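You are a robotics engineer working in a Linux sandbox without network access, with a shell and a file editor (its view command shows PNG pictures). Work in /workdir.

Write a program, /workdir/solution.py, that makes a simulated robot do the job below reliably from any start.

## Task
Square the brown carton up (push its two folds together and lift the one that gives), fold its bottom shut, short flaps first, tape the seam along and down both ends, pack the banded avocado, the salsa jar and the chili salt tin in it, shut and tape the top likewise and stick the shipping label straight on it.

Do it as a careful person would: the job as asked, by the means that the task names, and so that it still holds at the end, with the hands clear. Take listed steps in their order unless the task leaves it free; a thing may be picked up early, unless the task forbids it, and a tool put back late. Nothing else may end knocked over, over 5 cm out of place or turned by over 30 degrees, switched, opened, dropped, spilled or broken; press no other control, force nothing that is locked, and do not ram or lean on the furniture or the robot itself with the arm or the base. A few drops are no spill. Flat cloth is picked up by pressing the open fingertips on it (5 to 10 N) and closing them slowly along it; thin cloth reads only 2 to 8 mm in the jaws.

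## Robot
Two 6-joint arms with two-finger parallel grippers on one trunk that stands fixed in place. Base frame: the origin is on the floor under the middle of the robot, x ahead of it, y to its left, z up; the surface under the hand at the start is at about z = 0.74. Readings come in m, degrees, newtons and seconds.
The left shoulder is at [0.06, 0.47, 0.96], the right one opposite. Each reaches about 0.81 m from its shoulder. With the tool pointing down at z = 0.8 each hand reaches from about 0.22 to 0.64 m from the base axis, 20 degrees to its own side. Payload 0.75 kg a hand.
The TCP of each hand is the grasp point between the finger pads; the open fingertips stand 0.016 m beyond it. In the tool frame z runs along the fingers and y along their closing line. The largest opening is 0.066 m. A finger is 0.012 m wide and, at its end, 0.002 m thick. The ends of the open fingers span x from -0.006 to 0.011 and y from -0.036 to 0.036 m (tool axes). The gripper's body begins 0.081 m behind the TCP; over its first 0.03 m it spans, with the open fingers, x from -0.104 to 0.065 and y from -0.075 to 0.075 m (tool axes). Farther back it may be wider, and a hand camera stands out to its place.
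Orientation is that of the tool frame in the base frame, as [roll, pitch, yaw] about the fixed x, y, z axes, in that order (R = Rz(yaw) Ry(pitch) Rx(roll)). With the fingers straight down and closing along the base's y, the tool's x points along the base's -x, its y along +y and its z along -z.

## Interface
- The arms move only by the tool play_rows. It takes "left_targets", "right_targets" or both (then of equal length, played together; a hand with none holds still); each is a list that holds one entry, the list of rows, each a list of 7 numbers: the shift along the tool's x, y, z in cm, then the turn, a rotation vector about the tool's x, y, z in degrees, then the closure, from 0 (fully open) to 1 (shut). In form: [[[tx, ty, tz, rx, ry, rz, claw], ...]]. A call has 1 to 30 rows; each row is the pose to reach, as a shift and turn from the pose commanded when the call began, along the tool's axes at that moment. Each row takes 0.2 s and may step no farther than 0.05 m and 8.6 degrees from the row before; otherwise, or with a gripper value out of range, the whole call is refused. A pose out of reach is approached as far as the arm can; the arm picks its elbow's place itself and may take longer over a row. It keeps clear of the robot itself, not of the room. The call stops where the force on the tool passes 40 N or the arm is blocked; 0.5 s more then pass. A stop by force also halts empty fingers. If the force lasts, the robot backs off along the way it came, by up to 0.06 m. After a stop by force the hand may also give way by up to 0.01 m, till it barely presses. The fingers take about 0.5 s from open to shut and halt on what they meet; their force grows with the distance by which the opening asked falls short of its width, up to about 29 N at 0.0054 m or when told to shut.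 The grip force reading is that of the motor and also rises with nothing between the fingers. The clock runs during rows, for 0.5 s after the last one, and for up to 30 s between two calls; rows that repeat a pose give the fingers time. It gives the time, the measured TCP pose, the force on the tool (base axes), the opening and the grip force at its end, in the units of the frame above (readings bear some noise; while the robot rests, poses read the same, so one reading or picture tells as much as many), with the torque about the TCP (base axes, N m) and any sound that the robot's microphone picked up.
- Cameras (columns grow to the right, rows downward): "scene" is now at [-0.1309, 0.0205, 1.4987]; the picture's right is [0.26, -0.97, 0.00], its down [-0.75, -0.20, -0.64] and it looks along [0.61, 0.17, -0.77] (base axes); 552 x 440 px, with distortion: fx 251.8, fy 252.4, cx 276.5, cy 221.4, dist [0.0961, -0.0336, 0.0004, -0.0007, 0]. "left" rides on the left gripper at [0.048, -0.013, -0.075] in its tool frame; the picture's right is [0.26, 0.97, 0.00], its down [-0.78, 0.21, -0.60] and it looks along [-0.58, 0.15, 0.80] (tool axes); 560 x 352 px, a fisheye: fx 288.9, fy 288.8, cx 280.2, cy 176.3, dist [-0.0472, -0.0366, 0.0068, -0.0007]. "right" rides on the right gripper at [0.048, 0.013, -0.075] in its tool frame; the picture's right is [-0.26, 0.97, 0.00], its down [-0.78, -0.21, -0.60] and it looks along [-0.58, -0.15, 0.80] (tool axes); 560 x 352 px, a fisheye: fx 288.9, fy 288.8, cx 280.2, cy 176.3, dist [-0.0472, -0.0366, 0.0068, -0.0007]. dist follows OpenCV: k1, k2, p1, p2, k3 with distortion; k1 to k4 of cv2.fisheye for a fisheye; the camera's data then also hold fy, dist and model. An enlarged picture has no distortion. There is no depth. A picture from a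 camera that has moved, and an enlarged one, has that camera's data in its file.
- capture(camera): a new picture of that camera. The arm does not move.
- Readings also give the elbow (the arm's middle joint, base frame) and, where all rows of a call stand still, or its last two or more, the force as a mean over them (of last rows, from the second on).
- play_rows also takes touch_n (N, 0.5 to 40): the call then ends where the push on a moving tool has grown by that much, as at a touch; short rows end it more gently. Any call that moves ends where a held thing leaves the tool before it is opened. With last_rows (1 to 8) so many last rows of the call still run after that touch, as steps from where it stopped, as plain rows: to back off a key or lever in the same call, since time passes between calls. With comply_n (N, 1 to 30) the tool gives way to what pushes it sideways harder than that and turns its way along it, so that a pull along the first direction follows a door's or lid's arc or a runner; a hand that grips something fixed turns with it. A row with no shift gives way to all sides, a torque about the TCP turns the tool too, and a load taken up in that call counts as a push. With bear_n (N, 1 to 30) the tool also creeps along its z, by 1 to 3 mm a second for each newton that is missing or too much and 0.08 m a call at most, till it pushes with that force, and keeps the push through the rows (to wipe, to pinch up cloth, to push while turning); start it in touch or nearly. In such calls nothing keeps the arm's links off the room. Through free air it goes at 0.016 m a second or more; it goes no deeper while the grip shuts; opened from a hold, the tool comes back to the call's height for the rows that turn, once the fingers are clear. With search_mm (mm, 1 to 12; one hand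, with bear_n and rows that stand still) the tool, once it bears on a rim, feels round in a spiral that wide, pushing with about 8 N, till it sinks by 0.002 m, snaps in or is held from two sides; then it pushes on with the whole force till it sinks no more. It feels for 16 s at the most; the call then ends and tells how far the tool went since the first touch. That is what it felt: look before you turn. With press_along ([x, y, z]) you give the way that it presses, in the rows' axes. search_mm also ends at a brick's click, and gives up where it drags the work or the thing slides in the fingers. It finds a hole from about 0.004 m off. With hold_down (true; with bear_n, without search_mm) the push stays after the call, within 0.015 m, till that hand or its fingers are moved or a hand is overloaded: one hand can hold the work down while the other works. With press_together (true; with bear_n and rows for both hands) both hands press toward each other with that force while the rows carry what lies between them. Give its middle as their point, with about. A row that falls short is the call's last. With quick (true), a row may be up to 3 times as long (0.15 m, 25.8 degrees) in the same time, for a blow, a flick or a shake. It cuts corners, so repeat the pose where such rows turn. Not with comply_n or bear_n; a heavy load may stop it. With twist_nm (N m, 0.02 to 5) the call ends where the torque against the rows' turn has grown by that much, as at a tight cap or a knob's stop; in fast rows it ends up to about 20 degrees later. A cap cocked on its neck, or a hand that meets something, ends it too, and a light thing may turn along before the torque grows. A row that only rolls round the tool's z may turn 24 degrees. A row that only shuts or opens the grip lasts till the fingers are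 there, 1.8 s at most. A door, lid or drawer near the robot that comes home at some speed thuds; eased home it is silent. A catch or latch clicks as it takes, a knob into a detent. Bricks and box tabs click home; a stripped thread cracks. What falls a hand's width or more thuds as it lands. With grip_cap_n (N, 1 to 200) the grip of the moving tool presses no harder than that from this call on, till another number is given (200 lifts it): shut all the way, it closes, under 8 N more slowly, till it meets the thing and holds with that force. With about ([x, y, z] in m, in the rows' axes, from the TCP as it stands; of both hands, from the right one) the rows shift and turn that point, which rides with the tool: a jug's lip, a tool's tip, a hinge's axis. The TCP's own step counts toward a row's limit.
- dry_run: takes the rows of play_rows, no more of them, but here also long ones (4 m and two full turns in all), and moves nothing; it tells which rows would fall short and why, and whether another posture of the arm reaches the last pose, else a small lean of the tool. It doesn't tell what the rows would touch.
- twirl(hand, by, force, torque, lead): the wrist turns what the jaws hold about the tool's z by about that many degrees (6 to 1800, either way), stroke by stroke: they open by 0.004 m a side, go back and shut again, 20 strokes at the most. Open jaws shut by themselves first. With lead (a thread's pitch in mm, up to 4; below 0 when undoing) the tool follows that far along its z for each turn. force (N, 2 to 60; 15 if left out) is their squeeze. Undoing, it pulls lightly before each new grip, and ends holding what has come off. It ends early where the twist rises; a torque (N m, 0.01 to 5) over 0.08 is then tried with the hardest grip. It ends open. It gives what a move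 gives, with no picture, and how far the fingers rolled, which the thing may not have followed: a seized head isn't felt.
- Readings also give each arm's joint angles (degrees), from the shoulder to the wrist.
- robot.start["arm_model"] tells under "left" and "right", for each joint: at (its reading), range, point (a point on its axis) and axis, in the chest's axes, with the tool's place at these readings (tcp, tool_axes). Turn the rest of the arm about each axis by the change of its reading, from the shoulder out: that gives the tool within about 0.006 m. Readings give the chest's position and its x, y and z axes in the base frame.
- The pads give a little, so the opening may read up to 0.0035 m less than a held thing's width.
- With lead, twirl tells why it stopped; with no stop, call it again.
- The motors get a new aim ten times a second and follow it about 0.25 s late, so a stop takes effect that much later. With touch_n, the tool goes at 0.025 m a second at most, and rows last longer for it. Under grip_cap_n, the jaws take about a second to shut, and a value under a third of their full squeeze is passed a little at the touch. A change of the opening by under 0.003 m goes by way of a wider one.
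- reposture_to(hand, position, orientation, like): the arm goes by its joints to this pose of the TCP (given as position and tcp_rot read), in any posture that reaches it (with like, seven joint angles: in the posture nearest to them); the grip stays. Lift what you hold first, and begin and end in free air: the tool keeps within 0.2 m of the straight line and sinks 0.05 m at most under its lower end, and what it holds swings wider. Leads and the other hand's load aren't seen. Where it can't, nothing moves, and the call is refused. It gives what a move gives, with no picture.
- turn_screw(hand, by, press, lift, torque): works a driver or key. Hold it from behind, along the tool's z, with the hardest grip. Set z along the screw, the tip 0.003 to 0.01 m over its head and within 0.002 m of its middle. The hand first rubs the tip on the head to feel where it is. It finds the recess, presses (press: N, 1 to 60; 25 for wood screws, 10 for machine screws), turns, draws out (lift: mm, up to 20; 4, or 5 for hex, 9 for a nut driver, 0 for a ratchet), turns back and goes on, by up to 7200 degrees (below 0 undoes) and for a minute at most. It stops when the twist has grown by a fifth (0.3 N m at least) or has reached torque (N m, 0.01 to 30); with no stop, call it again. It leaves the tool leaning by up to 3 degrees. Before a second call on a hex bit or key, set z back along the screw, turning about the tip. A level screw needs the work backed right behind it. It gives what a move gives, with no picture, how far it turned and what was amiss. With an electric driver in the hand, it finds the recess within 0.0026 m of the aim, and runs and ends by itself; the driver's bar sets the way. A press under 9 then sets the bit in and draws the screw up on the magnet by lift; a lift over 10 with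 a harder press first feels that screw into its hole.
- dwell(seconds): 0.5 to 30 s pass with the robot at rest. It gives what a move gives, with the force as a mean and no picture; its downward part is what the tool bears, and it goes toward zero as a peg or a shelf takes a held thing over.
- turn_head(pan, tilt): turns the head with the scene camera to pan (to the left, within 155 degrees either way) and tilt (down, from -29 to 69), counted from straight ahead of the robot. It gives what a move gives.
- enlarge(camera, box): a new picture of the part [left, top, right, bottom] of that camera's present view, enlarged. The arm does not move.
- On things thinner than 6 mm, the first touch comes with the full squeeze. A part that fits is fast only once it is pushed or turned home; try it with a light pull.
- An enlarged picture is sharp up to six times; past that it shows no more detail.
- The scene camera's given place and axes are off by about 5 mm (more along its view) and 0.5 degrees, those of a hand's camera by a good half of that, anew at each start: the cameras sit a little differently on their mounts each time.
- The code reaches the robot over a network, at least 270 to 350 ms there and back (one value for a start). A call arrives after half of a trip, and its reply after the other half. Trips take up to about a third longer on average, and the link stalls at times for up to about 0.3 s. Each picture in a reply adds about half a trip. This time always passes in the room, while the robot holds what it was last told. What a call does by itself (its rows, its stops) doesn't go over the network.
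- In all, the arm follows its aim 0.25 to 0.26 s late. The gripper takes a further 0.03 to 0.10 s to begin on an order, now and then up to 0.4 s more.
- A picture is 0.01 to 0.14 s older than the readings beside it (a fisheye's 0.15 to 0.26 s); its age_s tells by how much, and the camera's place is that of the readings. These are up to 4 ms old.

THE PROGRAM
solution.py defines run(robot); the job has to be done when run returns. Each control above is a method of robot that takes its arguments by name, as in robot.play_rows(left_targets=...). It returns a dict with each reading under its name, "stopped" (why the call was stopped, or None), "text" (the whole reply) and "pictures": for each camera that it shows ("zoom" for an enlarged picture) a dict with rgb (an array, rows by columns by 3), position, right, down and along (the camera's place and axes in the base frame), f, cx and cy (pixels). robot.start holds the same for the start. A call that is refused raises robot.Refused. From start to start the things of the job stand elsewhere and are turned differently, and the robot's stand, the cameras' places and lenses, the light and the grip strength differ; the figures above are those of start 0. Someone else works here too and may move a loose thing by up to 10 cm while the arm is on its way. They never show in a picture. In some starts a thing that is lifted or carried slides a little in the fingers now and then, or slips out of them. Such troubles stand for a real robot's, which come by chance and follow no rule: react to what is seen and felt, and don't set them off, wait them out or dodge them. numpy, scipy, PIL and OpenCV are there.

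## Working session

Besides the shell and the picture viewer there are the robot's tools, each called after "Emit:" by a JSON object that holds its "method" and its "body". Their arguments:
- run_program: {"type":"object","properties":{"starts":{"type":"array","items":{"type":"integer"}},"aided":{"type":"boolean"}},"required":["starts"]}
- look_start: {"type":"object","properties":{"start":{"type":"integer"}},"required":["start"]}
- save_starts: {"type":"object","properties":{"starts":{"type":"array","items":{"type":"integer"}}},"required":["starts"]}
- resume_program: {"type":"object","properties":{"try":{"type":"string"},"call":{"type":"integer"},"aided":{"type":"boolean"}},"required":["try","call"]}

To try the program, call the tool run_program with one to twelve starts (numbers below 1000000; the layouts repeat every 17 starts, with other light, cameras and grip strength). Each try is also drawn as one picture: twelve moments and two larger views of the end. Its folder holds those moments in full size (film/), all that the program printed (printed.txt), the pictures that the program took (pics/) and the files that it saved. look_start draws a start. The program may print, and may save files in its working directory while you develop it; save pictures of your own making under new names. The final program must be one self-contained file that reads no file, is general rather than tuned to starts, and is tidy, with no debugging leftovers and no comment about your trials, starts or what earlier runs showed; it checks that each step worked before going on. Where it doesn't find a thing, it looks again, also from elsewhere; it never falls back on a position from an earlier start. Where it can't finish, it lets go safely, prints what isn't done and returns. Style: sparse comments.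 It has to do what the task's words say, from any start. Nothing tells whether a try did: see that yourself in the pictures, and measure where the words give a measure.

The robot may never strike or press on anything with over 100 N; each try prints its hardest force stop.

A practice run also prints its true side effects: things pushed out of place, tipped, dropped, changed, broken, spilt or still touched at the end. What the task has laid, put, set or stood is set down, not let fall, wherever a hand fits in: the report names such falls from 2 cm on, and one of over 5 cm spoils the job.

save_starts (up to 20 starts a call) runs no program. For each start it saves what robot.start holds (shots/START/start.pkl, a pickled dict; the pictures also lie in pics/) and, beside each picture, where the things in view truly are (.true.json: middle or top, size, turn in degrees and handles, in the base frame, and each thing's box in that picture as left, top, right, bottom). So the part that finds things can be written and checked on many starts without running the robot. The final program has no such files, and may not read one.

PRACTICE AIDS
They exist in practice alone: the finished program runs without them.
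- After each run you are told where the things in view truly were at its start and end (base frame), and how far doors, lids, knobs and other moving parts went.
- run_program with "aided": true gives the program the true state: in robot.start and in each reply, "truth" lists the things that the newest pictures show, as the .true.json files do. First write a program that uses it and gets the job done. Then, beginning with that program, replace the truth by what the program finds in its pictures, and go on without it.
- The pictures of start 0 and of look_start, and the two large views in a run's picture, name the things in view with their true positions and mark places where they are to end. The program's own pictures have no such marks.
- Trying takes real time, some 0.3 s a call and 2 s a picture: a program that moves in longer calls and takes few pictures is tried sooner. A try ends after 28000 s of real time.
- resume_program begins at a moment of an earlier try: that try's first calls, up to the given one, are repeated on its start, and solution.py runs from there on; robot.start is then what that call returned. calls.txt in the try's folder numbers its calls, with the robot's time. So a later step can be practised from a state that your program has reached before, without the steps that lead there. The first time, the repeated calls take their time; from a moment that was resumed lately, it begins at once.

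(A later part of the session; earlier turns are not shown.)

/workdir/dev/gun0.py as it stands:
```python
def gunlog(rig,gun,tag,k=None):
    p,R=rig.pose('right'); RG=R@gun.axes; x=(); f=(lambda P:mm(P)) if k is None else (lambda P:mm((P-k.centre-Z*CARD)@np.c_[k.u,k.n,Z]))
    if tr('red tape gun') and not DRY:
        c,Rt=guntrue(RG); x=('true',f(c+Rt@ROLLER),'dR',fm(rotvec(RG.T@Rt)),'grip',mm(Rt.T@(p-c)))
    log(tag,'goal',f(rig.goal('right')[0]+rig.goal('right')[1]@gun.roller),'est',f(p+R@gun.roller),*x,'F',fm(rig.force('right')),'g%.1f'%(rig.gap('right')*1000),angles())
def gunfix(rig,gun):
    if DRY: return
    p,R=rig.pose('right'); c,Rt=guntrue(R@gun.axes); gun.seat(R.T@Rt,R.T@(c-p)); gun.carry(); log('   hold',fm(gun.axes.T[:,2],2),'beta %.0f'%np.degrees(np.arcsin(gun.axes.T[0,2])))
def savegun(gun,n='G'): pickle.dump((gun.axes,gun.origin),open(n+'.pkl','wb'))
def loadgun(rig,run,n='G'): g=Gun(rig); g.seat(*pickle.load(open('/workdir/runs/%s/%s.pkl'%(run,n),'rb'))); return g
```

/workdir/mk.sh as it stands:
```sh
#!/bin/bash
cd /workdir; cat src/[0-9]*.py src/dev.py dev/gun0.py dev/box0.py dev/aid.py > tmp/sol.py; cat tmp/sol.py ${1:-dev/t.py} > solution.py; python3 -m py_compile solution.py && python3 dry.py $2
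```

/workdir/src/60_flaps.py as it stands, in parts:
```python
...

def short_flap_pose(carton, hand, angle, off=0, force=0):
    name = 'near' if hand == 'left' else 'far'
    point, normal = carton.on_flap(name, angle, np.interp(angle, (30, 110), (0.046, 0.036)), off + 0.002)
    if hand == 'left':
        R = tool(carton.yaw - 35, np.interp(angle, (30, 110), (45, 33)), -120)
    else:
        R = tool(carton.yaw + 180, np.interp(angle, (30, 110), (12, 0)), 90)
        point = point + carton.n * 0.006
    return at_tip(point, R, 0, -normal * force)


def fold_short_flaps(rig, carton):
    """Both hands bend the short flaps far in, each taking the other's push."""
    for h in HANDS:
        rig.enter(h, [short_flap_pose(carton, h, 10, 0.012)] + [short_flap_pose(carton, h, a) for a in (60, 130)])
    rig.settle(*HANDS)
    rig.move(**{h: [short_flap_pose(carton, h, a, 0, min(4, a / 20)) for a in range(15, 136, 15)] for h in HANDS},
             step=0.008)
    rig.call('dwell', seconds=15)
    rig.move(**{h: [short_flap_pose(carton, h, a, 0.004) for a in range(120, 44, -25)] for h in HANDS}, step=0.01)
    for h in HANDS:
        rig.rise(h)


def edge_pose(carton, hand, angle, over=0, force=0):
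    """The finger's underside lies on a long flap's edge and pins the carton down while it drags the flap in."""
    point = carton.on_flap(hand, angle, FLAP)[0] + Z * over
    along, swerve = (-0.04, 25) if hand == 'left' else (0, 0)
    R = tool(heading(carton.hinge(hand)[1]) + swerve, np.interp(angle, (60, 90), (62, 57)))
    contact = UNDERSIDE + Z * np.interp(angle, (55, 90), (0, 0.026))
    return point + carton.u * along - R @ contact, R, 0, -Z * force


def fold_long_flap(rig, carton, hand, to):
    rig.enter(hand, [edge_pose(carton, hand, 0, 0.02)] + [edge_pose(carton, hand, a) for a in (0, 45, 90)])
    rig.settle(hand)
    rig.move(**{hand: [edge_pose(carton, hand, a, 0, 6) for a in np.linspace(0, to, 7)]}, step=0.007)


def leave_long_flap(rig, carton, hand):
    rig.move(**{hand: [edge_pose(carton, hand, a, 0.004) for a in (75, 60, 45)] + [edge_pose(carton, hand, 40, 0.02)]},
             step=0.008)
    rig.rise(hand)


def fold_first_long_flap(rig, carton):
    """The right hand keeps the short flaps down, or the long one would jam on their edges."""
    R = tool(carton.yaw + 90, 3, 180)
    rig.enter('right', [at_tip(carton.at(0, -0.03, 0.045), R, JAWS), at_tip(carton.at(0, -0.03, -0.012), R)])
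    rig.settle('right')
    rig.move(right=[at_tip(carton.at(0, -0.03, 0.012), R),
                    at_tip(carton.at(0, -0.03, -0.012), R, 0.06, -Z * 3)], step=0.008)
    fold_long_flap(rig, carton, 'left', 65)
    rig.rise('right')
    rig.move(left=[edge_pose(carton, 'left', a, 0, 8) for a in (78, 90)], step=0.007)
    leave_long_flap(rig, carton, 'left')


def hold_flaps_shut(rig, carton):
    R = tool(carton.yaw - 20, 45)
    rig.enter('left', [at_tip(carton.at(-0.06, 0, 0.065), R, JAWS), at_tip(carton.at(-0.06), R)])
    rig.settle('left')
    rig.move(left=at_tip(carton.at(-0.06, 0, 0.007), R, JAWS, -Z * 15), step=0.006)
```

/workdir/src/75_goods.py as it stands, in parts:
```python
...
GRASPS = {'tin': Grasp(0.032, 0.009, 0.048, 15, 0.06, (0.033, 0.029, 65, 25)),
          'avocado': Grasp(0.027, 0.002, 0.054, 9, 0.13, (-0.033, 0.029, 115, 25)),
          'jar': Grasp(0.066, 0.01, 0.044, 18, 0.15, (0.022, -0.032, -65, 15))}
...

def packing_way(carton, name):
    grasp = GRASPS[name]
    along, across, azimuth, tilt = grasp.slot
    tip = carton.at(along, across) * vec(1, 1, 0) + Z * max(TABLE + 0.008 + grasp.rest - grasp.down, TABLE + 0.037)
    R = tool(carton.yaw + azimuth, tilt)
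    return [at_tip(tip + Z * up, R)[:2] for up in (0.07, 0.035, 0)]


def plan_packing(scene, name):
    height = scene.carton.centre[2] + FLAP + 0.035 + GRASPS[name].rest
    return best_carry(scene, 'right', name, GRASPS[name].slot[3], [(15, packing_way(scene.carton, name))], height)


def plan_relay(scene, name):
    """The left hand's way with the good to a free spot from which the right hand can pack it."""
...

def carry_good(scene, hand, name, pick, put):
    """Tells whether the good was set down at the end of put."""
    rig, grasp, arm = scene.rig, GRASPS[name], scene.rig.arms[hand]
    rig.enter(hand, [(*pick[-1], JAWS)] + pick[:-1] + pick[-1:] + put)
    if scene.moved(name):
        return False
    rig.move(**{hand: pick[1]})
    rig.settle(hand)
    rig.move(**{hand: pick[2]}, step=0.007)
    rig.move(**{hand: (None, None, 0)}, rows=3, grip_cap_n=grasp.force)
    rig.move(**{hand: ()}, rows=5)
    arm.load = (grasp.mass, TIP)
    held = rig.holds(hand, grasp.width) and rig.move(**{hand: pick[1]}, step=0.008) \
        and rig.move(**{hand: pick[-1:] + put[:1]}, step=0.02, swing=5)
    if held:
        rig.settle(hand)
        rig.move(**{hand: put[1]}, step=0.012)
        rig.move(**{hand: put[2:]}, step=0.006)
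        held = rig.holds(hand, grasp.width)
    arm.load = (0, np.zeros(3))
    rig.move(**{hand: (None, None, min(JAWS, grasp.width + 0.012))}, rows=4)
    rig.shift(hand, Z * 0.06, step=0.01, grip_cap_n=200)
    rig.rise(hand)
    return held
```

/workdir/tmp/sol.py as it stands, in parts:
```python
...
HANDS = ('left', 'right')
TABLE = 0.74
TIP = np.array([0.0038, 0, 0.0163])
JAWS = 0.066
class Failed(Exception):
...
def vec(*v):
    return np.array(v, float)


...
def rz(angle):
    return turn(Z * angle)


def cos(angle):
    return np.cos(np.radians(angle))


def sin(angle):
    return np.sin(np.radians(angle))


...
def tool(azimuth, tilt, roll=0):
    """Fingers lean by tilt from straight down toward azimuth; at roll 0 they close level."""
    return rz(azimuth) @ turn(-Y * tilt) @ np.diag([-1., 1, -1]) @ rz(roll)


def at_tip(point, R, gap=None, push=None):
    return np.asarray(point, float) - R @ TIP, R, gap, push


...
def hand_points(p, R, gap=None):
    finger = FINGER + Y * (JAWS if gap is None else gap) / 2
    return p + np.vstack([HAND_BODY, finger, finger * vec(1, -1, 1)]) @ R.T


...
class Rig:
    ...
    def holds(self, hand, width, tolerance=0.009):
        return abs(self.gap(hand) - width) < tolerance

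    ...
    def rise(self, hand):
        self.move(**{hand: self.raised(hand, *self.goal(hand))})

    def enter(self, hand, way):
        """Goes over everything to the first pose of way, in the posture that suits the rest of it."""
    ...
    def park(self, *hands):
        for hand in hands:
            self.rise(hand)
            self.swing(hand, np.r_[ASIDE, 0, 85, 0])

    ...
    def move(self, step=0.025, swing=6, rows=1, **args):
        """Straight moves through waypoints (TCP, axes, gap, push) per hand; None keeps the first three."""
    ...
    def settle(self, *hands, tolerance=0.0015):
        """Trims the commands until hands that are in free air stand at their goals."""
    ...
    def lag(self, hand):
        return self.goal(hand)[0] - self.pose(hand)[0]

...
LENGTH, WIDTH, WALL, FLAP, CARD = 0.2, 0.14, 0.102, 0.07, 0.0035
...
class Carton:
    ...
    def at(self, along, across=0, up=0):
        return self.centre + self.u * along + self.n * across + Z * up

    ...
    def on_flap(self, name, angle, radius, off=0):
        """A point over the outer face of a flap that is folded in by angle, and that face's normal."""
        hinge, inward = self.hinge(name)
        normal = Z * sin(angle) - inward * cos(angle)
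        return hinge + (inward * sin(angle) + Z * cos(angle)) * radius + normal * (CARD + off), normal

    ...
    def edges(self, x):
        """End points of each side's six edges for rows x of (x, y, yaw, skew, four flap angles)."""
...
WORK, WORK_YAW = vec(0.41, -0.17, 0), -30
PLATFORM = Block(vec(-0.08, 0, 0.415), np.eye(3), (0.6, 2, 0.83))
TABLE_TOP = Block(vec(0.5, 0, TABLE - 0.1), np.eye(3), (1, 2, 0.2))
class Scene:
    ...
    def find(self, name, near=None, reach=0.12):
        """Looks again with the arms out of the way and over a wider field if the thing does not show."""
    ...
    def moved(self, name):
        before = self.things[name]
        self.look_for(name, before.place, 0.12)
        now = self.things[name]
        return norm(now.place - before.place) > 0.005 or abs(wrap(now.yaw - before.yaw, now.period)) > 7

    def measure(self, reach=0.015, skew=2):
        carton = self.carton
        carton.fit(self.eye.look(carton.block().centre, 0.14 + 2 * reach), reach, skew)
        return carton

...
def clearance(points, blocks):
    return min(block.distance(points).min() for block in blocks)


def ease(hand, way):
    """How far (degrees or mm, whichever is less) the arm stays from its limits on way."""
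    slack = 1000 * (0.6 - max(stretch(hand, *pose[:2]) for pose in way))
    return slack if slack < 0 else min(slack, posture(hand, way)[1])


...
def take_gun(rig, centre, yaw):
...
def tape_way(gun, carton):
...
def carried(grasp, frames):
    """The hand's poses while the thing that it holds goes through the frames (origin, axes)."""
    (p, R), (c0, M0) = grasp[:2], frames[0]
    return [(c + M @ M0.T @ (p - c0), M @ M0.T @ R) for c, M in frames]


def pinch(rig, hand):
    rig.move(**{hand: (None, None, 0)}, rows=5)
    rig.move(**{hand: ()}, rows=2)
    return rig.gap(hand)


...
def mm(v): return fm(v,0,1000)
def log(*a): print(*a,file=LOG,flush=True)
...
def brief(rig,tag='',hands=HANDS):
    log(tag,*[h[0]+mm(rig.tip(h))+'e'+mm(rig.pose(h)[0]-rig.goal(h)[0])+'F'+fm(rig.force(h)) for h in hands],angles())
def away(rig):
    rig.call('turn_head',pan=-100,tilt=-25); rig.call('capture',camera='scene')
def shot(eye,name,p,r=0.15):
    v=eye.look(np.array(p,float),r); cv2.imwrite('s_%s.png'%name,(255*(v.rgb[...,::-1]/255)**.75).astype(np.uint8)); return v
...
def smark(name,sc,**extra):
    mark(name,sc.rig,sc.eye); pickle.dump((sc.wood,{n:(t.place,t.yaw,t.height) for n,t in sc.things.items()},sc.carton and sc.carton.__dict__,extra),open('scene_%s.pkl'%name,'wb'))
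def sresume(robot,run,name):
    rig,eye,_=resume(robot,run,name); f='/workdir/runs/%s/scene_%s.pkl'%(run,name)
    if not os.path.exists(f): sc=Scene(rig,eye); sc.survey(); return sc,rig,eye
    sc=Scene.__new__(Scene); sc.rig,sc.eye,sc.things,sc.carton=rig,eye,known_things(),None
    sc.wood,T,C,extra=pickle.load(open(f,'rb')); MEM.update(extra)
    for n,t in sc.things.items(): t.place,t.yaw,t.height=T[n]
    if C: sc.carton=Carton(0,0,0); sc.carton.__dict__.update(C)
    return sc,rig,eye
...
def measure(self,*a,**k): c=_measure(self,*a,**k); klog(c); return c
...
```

View /workdir/tmp/m.png

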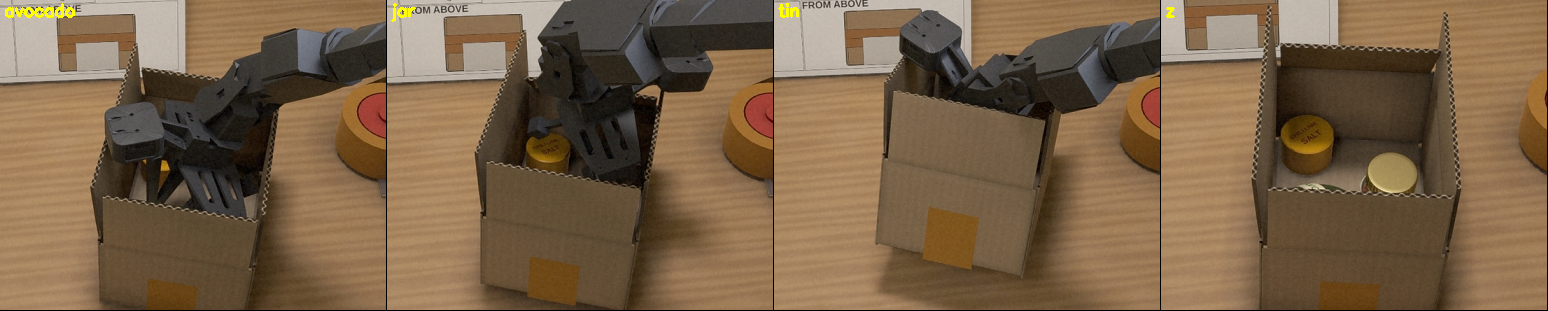

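```bash
cd /workdir; python3 - <<'E'
s=open('/workdir/src/75_goods.py').read()
a=s.index('def packing_way'); b=s.index('def plan_packing')
s=s[:a]+'''def packing_way(carton, name):
    """The hand enters in the middle between the short flaps and goes sideways only once it is past their edges."""
    grasp = GRASPS[name]
    along, across, azimuth, tilt = grasp.slot
    middle = FLAP * (sin(carton.flaps['near']) - sin(carton.flaps['far'])) / 2
    entry = carton.at(middle + 0.1 * sin(tilt) * cos(azimuth), across)
    slot = carton.at(along, across) * vec(1, 1, 0) + Z * (TABLE + max(0.008 + grasp.rest - grasp.down, 0.036))
    R = tool(carton.yaw + azimuth, tilt)
    return [at_tip(tip, R)[:2] for tip in (entry + Z * 0.03, entry - Z * 0.016, slot)]


'''+s[b:]
a=s.index('def carry_good')
s=s[:a]+'''def pick_up(scene, hand, name, pick, put):
    """Tells whether the good has arrived over the place for it."""
    rig, grasp = scene.rig, GRASPS[name]
    rig.enter(hand, [(*pick[-1], JAWS)] + pick[:-1] + pick[-1:] + put)
    if scene.moved(name):
        return False
    rig.move(**{hand: pick[1]})
    rig.settle(hand)
    rig.move(**{hand: pick[2]}, step=0.007)
    rig.move(**{hand: (None, None, 0)}, rows=3, grip_cap_n=grasp.force)
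    rig.move(**{hand: ()}, rows=5)
    rig.arms[hand].load = (grasp.mass, TIP)
    if rig.holds(hand, grasp.width) and rig.move(**{hand: pick[1]}, step=0.008) \\
            and rig.move(**{hand: pick[-1:] + put[:1]}, step=0.02, swing=5) and rig.holds(hand, grasp.width):
        return True
    if rig.holds(hand, grasp.width):
        rig.move(**{hand: pick[-1:] + pick[:-1]}, step=0.012)
    let_go(rig, hand, JAWS, [(rig.goal(hand)[0] + Z * 0.06,)])
    return False


def lower(rig, hand, put):
    """Tells whether the hand got all the way down."""
    rig.move(**{hand: put[:2]}, step=0.012)
    rig.settle(hand)
    return rig.move(**{hand: put[2:]}, step=0.006) and rig.lag(hand)[2] > -0.008


def let_go(rig, hand, gap, way):
    rig.arms[hand].load = (0, np.zeros(3))
    rig.move(**{hand: (None, None, gap)}, rows=4)
    rig.move(**{hand: way}, step=0.012, grip_cap_n=200)
    rig.rise(hand)


def relay(scene, name):
    (_, pick, put), place = plan_relay(scene, name)
    if pick_up(scene, 'left', name, pick, put):
        lower(scene.rig, 'left', put)
        let_go(scene.rig, 'left', JAWS, put[-2:0:-1])
        scene.things[name].place = place
    scene.rig.park('left')


def lower_into_carton(scene, name, top):
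    rig = scene.rig
    for attempt in range(3):
        put = packing_way(scene.measure(), name)
        put.insert(0, (vec(*put[0][0][:2], top), put[0][1]))
        if lower(rig, 'right', put) or attempt == 2:
            break
        rig.move(right=put[-2::-1], step=0.012)
    let_go(rig, 'right', min(JAWS, GRASPS[name].width + 0.012), put[-2::-1])


def pack(scene, name):
    for _ in range(6):
        scene.find(name)
        rating, pick, put = plan_packing(scene, name)
        if rating < 4:
            relay(scene, name)
        elif pick_up(scene, 'right', name, pick, put):
            lower_into_carton(scene, name, put[0][0][2])
            scene.things[name].place = None
            return
        else:
            scene.rig.park('right')
    raise Failed(f'the {name} could not be packed')
'''
open('/workdir/src/75_goods.py','w').write(s)

s=open('/workdir/src/60_flaps.py').read()
a=s.index('def short_flap_pose'); b=s.index('def edge_pose')
s=s[:a]+'''def short_flap_pose(carton, hand, angle, off=0, force=0):
    """The left hand's shut fingers on the near flap, or the right hand's far finger on the far one."""
    if hand == 'left':
        point, normal = carton.on_flap('near', angle, np.interp(angle, (30, 100), (0.046, 0.038)), off + 0.002)
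        return at_tip(point, tool(carton.yaw, 47), 0, -normal * force)
    point, normal = carton.on_flap('far', angle, np.interp(angle, (30, 90), (0.046, 0.052)), off + 0.002)
    point = point - carton.u * JAWS / 2 - carton.n * np.interp(angle, (55, 95), (0, 0.03))
    return at_tip(point, tool(carton.yaw + 90, 3, 180), JAWS, -normal * force)


def fold_short_flaps(rig, carton):
    """Each hand folds one flap and takes the other's push; then the right hand's open fingers hold both down."""
    first = dict(left=carton.flaps['near'], right=carton.flaps['far'])
    for h in HANDS:
        rig.enter(h, [short_flap_pose(carton, h, first[h], 0.012), short_flap_pose(carton, h, 100)])
    rig.settle(*HANDS)
    rig.move(**{h: [short_flap_pose(carton, h, max(first[h], a * gain), 0, min(5, a / 18)) for a in range(0, 101, 10)]
                for h, gain in zip(HANDS, (1.12, 1))}, step=0.008)
    rig.move(right=at_tip(carton.at(0, -0.03, -0.011), rig.goal('right')[1], JAWS, -Z * 4), step=0.004)
    rig.move(left=[short_flap_pose(carton, 'left', 85, 0.01), short_flap_pose(carton, 'left', 20, 0.025)], step=0.01)
    rig.rise('left')


'''+s[b:]
a=s.index('def fold_long_flap'); b=s.index('def hold_flaps_shut')
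s=s[:a]+'''def fold_long_flap(rig, carton, hand, to):
    first = carton.flaps[hand]
    rig.enter(hand, [edge_pose(carton, hand, first, 0.02)] + [edge_pose(carton, hand, a) for a in (0, 45, 90)])
    rig.settle(hand)
    rig.move(**{hand: [edge_pose(carton, hand, a, 0, 6) for a in np.linspace(first, to, 7)]}, step=0.007)


def leave_long_flap(rig, carton, hand):
    rig.move(**{hand: [edge_pose(carton, hand, a, 0.004) for a in (75, 60, 45)] + [edge_pose(carton, hand, 40, 0.02)]},
             step=0.008)
    rig.rise(hand)
    carton.flaps[hand] = 45


def fold_first_long_flap(rig, carton):
    """The right hand keeps the short flaps down meanwhile, or the long one would jam on their edges."""
    fold_long_flap(rig, carton, 'left', 65)
    rig.rise('right')
    rig.move(left=[edge_pose(carton, 'left', a, 0, 8) for a in (78, 90)], step=0.007)
    leave_long_flap(rig, carton, 'left')
    carton.flaps.update(near=86, far=86)


def slide_carton(rig, carton, place, yaw):
    """Takes the standing carton by its right long flap and draws it to a place."""
    point = carton.on_flap('right', carton.flaps['right'], 0.035, -CARD / 2)[0]
    goal = vec(*place[:2], carton.centre[2])
    grasp = at_tip(point, tool(carton.yaw, 10))
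    way = carried(grasp, [(carton.centre, rz(carton.yaw)), (goal, rz(yaw))])
    rig.enter('right', [(grasp[0] + Z * 0.05, grasp[1], 0.04)] + way)
    rig.move(right=way[0], step=0.012)
    if pinch(rig, 'right') > 0.001:
        rig.move(right=way[1], step=0.01, swing=2)
        rig.settle('right')
        carton.centre, carton.yaw = goal, yaw
    rig.move(right=(None, None, 0.03), rows=4)
    rig.rise('right')


'''+s[b:]
open('/workdir/src/60_flaps.py','w').write(s)
E
cat > dev/t.py <<'E'
def run(robot):
    sc,rig,eye=sresume(robot,'064_start0','packed'); k=sc.carton
    slide_carton(rig,k,WORK,-30); sc.measure()
    fold_short_flaps(rig,k); shot(eye,'1',k.at(0,0,.03),.17); brief(rig,'short')
    fold_first_long_flap(rig,k); sc.measure()
    fold_long_flap(rig,k,'right',90); leave_long_flap(rig,k,'right'); rig.park('right'); sc.measure(); shot(eye,'2',k.centre,.15); smark('long',sc)
    hold_flaps_shut(rig,k); shot(eye,'3',k.centre,.17); brief(rig,'held'); smark('held',sc)
    g=sc.find('tape gun'); log(mm(g.place),g.yaw); gun=take_gun(rig,g.place,g.yaw); W=tape_way(gun,k)
    rig.enter('right',W[0][:1]+[]) if 0 else None
    log('tape ease',ease('right',sum(W,[])),*['%.0f'%(1000*clearance(np.vstack([np.vstack([hand_points(*w[:2]),w[0]+rig.arms['right'].held@w[1].T]) for w in S]),[PLATFORM,TABLE_TOP])) for S in W])
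    smark('gun',sc); away(rig)
E
./mk.sh dev/t.py v | grep -v "^  *carton" | cut -c1-150 | head -30
```

```text
FAILED the left hand cannot work at [ 0.32 -0.17  0.9 ]
   enter right margin 47 stretch 0.435 q (33,9,97,-8,66,50)
 !! enter left margin -180 stretch 0.638 q None
 !!     0.593 (79,53,35,-44,73,71)
 !!     0.616 None
 !!     0.638 None
 calls 491
```

```bash
cd /workdir; wc -l src/*.py dev/*.py; cat mk.sh
```

```text
  427 src/10_core.py
   59 src/20_camera.py
  101 src/30_calib.py
  111 src/40_sight.py
  122 src/45_carton.py
   71 src/50_scene.py
   98 src/60_flaps.py
   79 src/65_tape.py
   69 src/70_flip.py
  144 src/75_goods.py
   60 src/dev.py
   21 dev/aid.py
   30 dev/box0.py
   10 dev/gun0.py
  208 dev/lib0.py
   13 dev/p1.py
   23 dev/p2.py
   18 dev/p3.py
   11 dev/t.py
 1675 total
#!/bin/bash
cd /workdir; cat src/[0-9]*.py src/dev.py dev/gun0.py dev/box0.py dev/aid.py > tmp/sol.py; cat tmp/sol.py ${1:-dev/t.py} > solution.py; python3 -m py_compile solution.py && python3 dry.py $2
```

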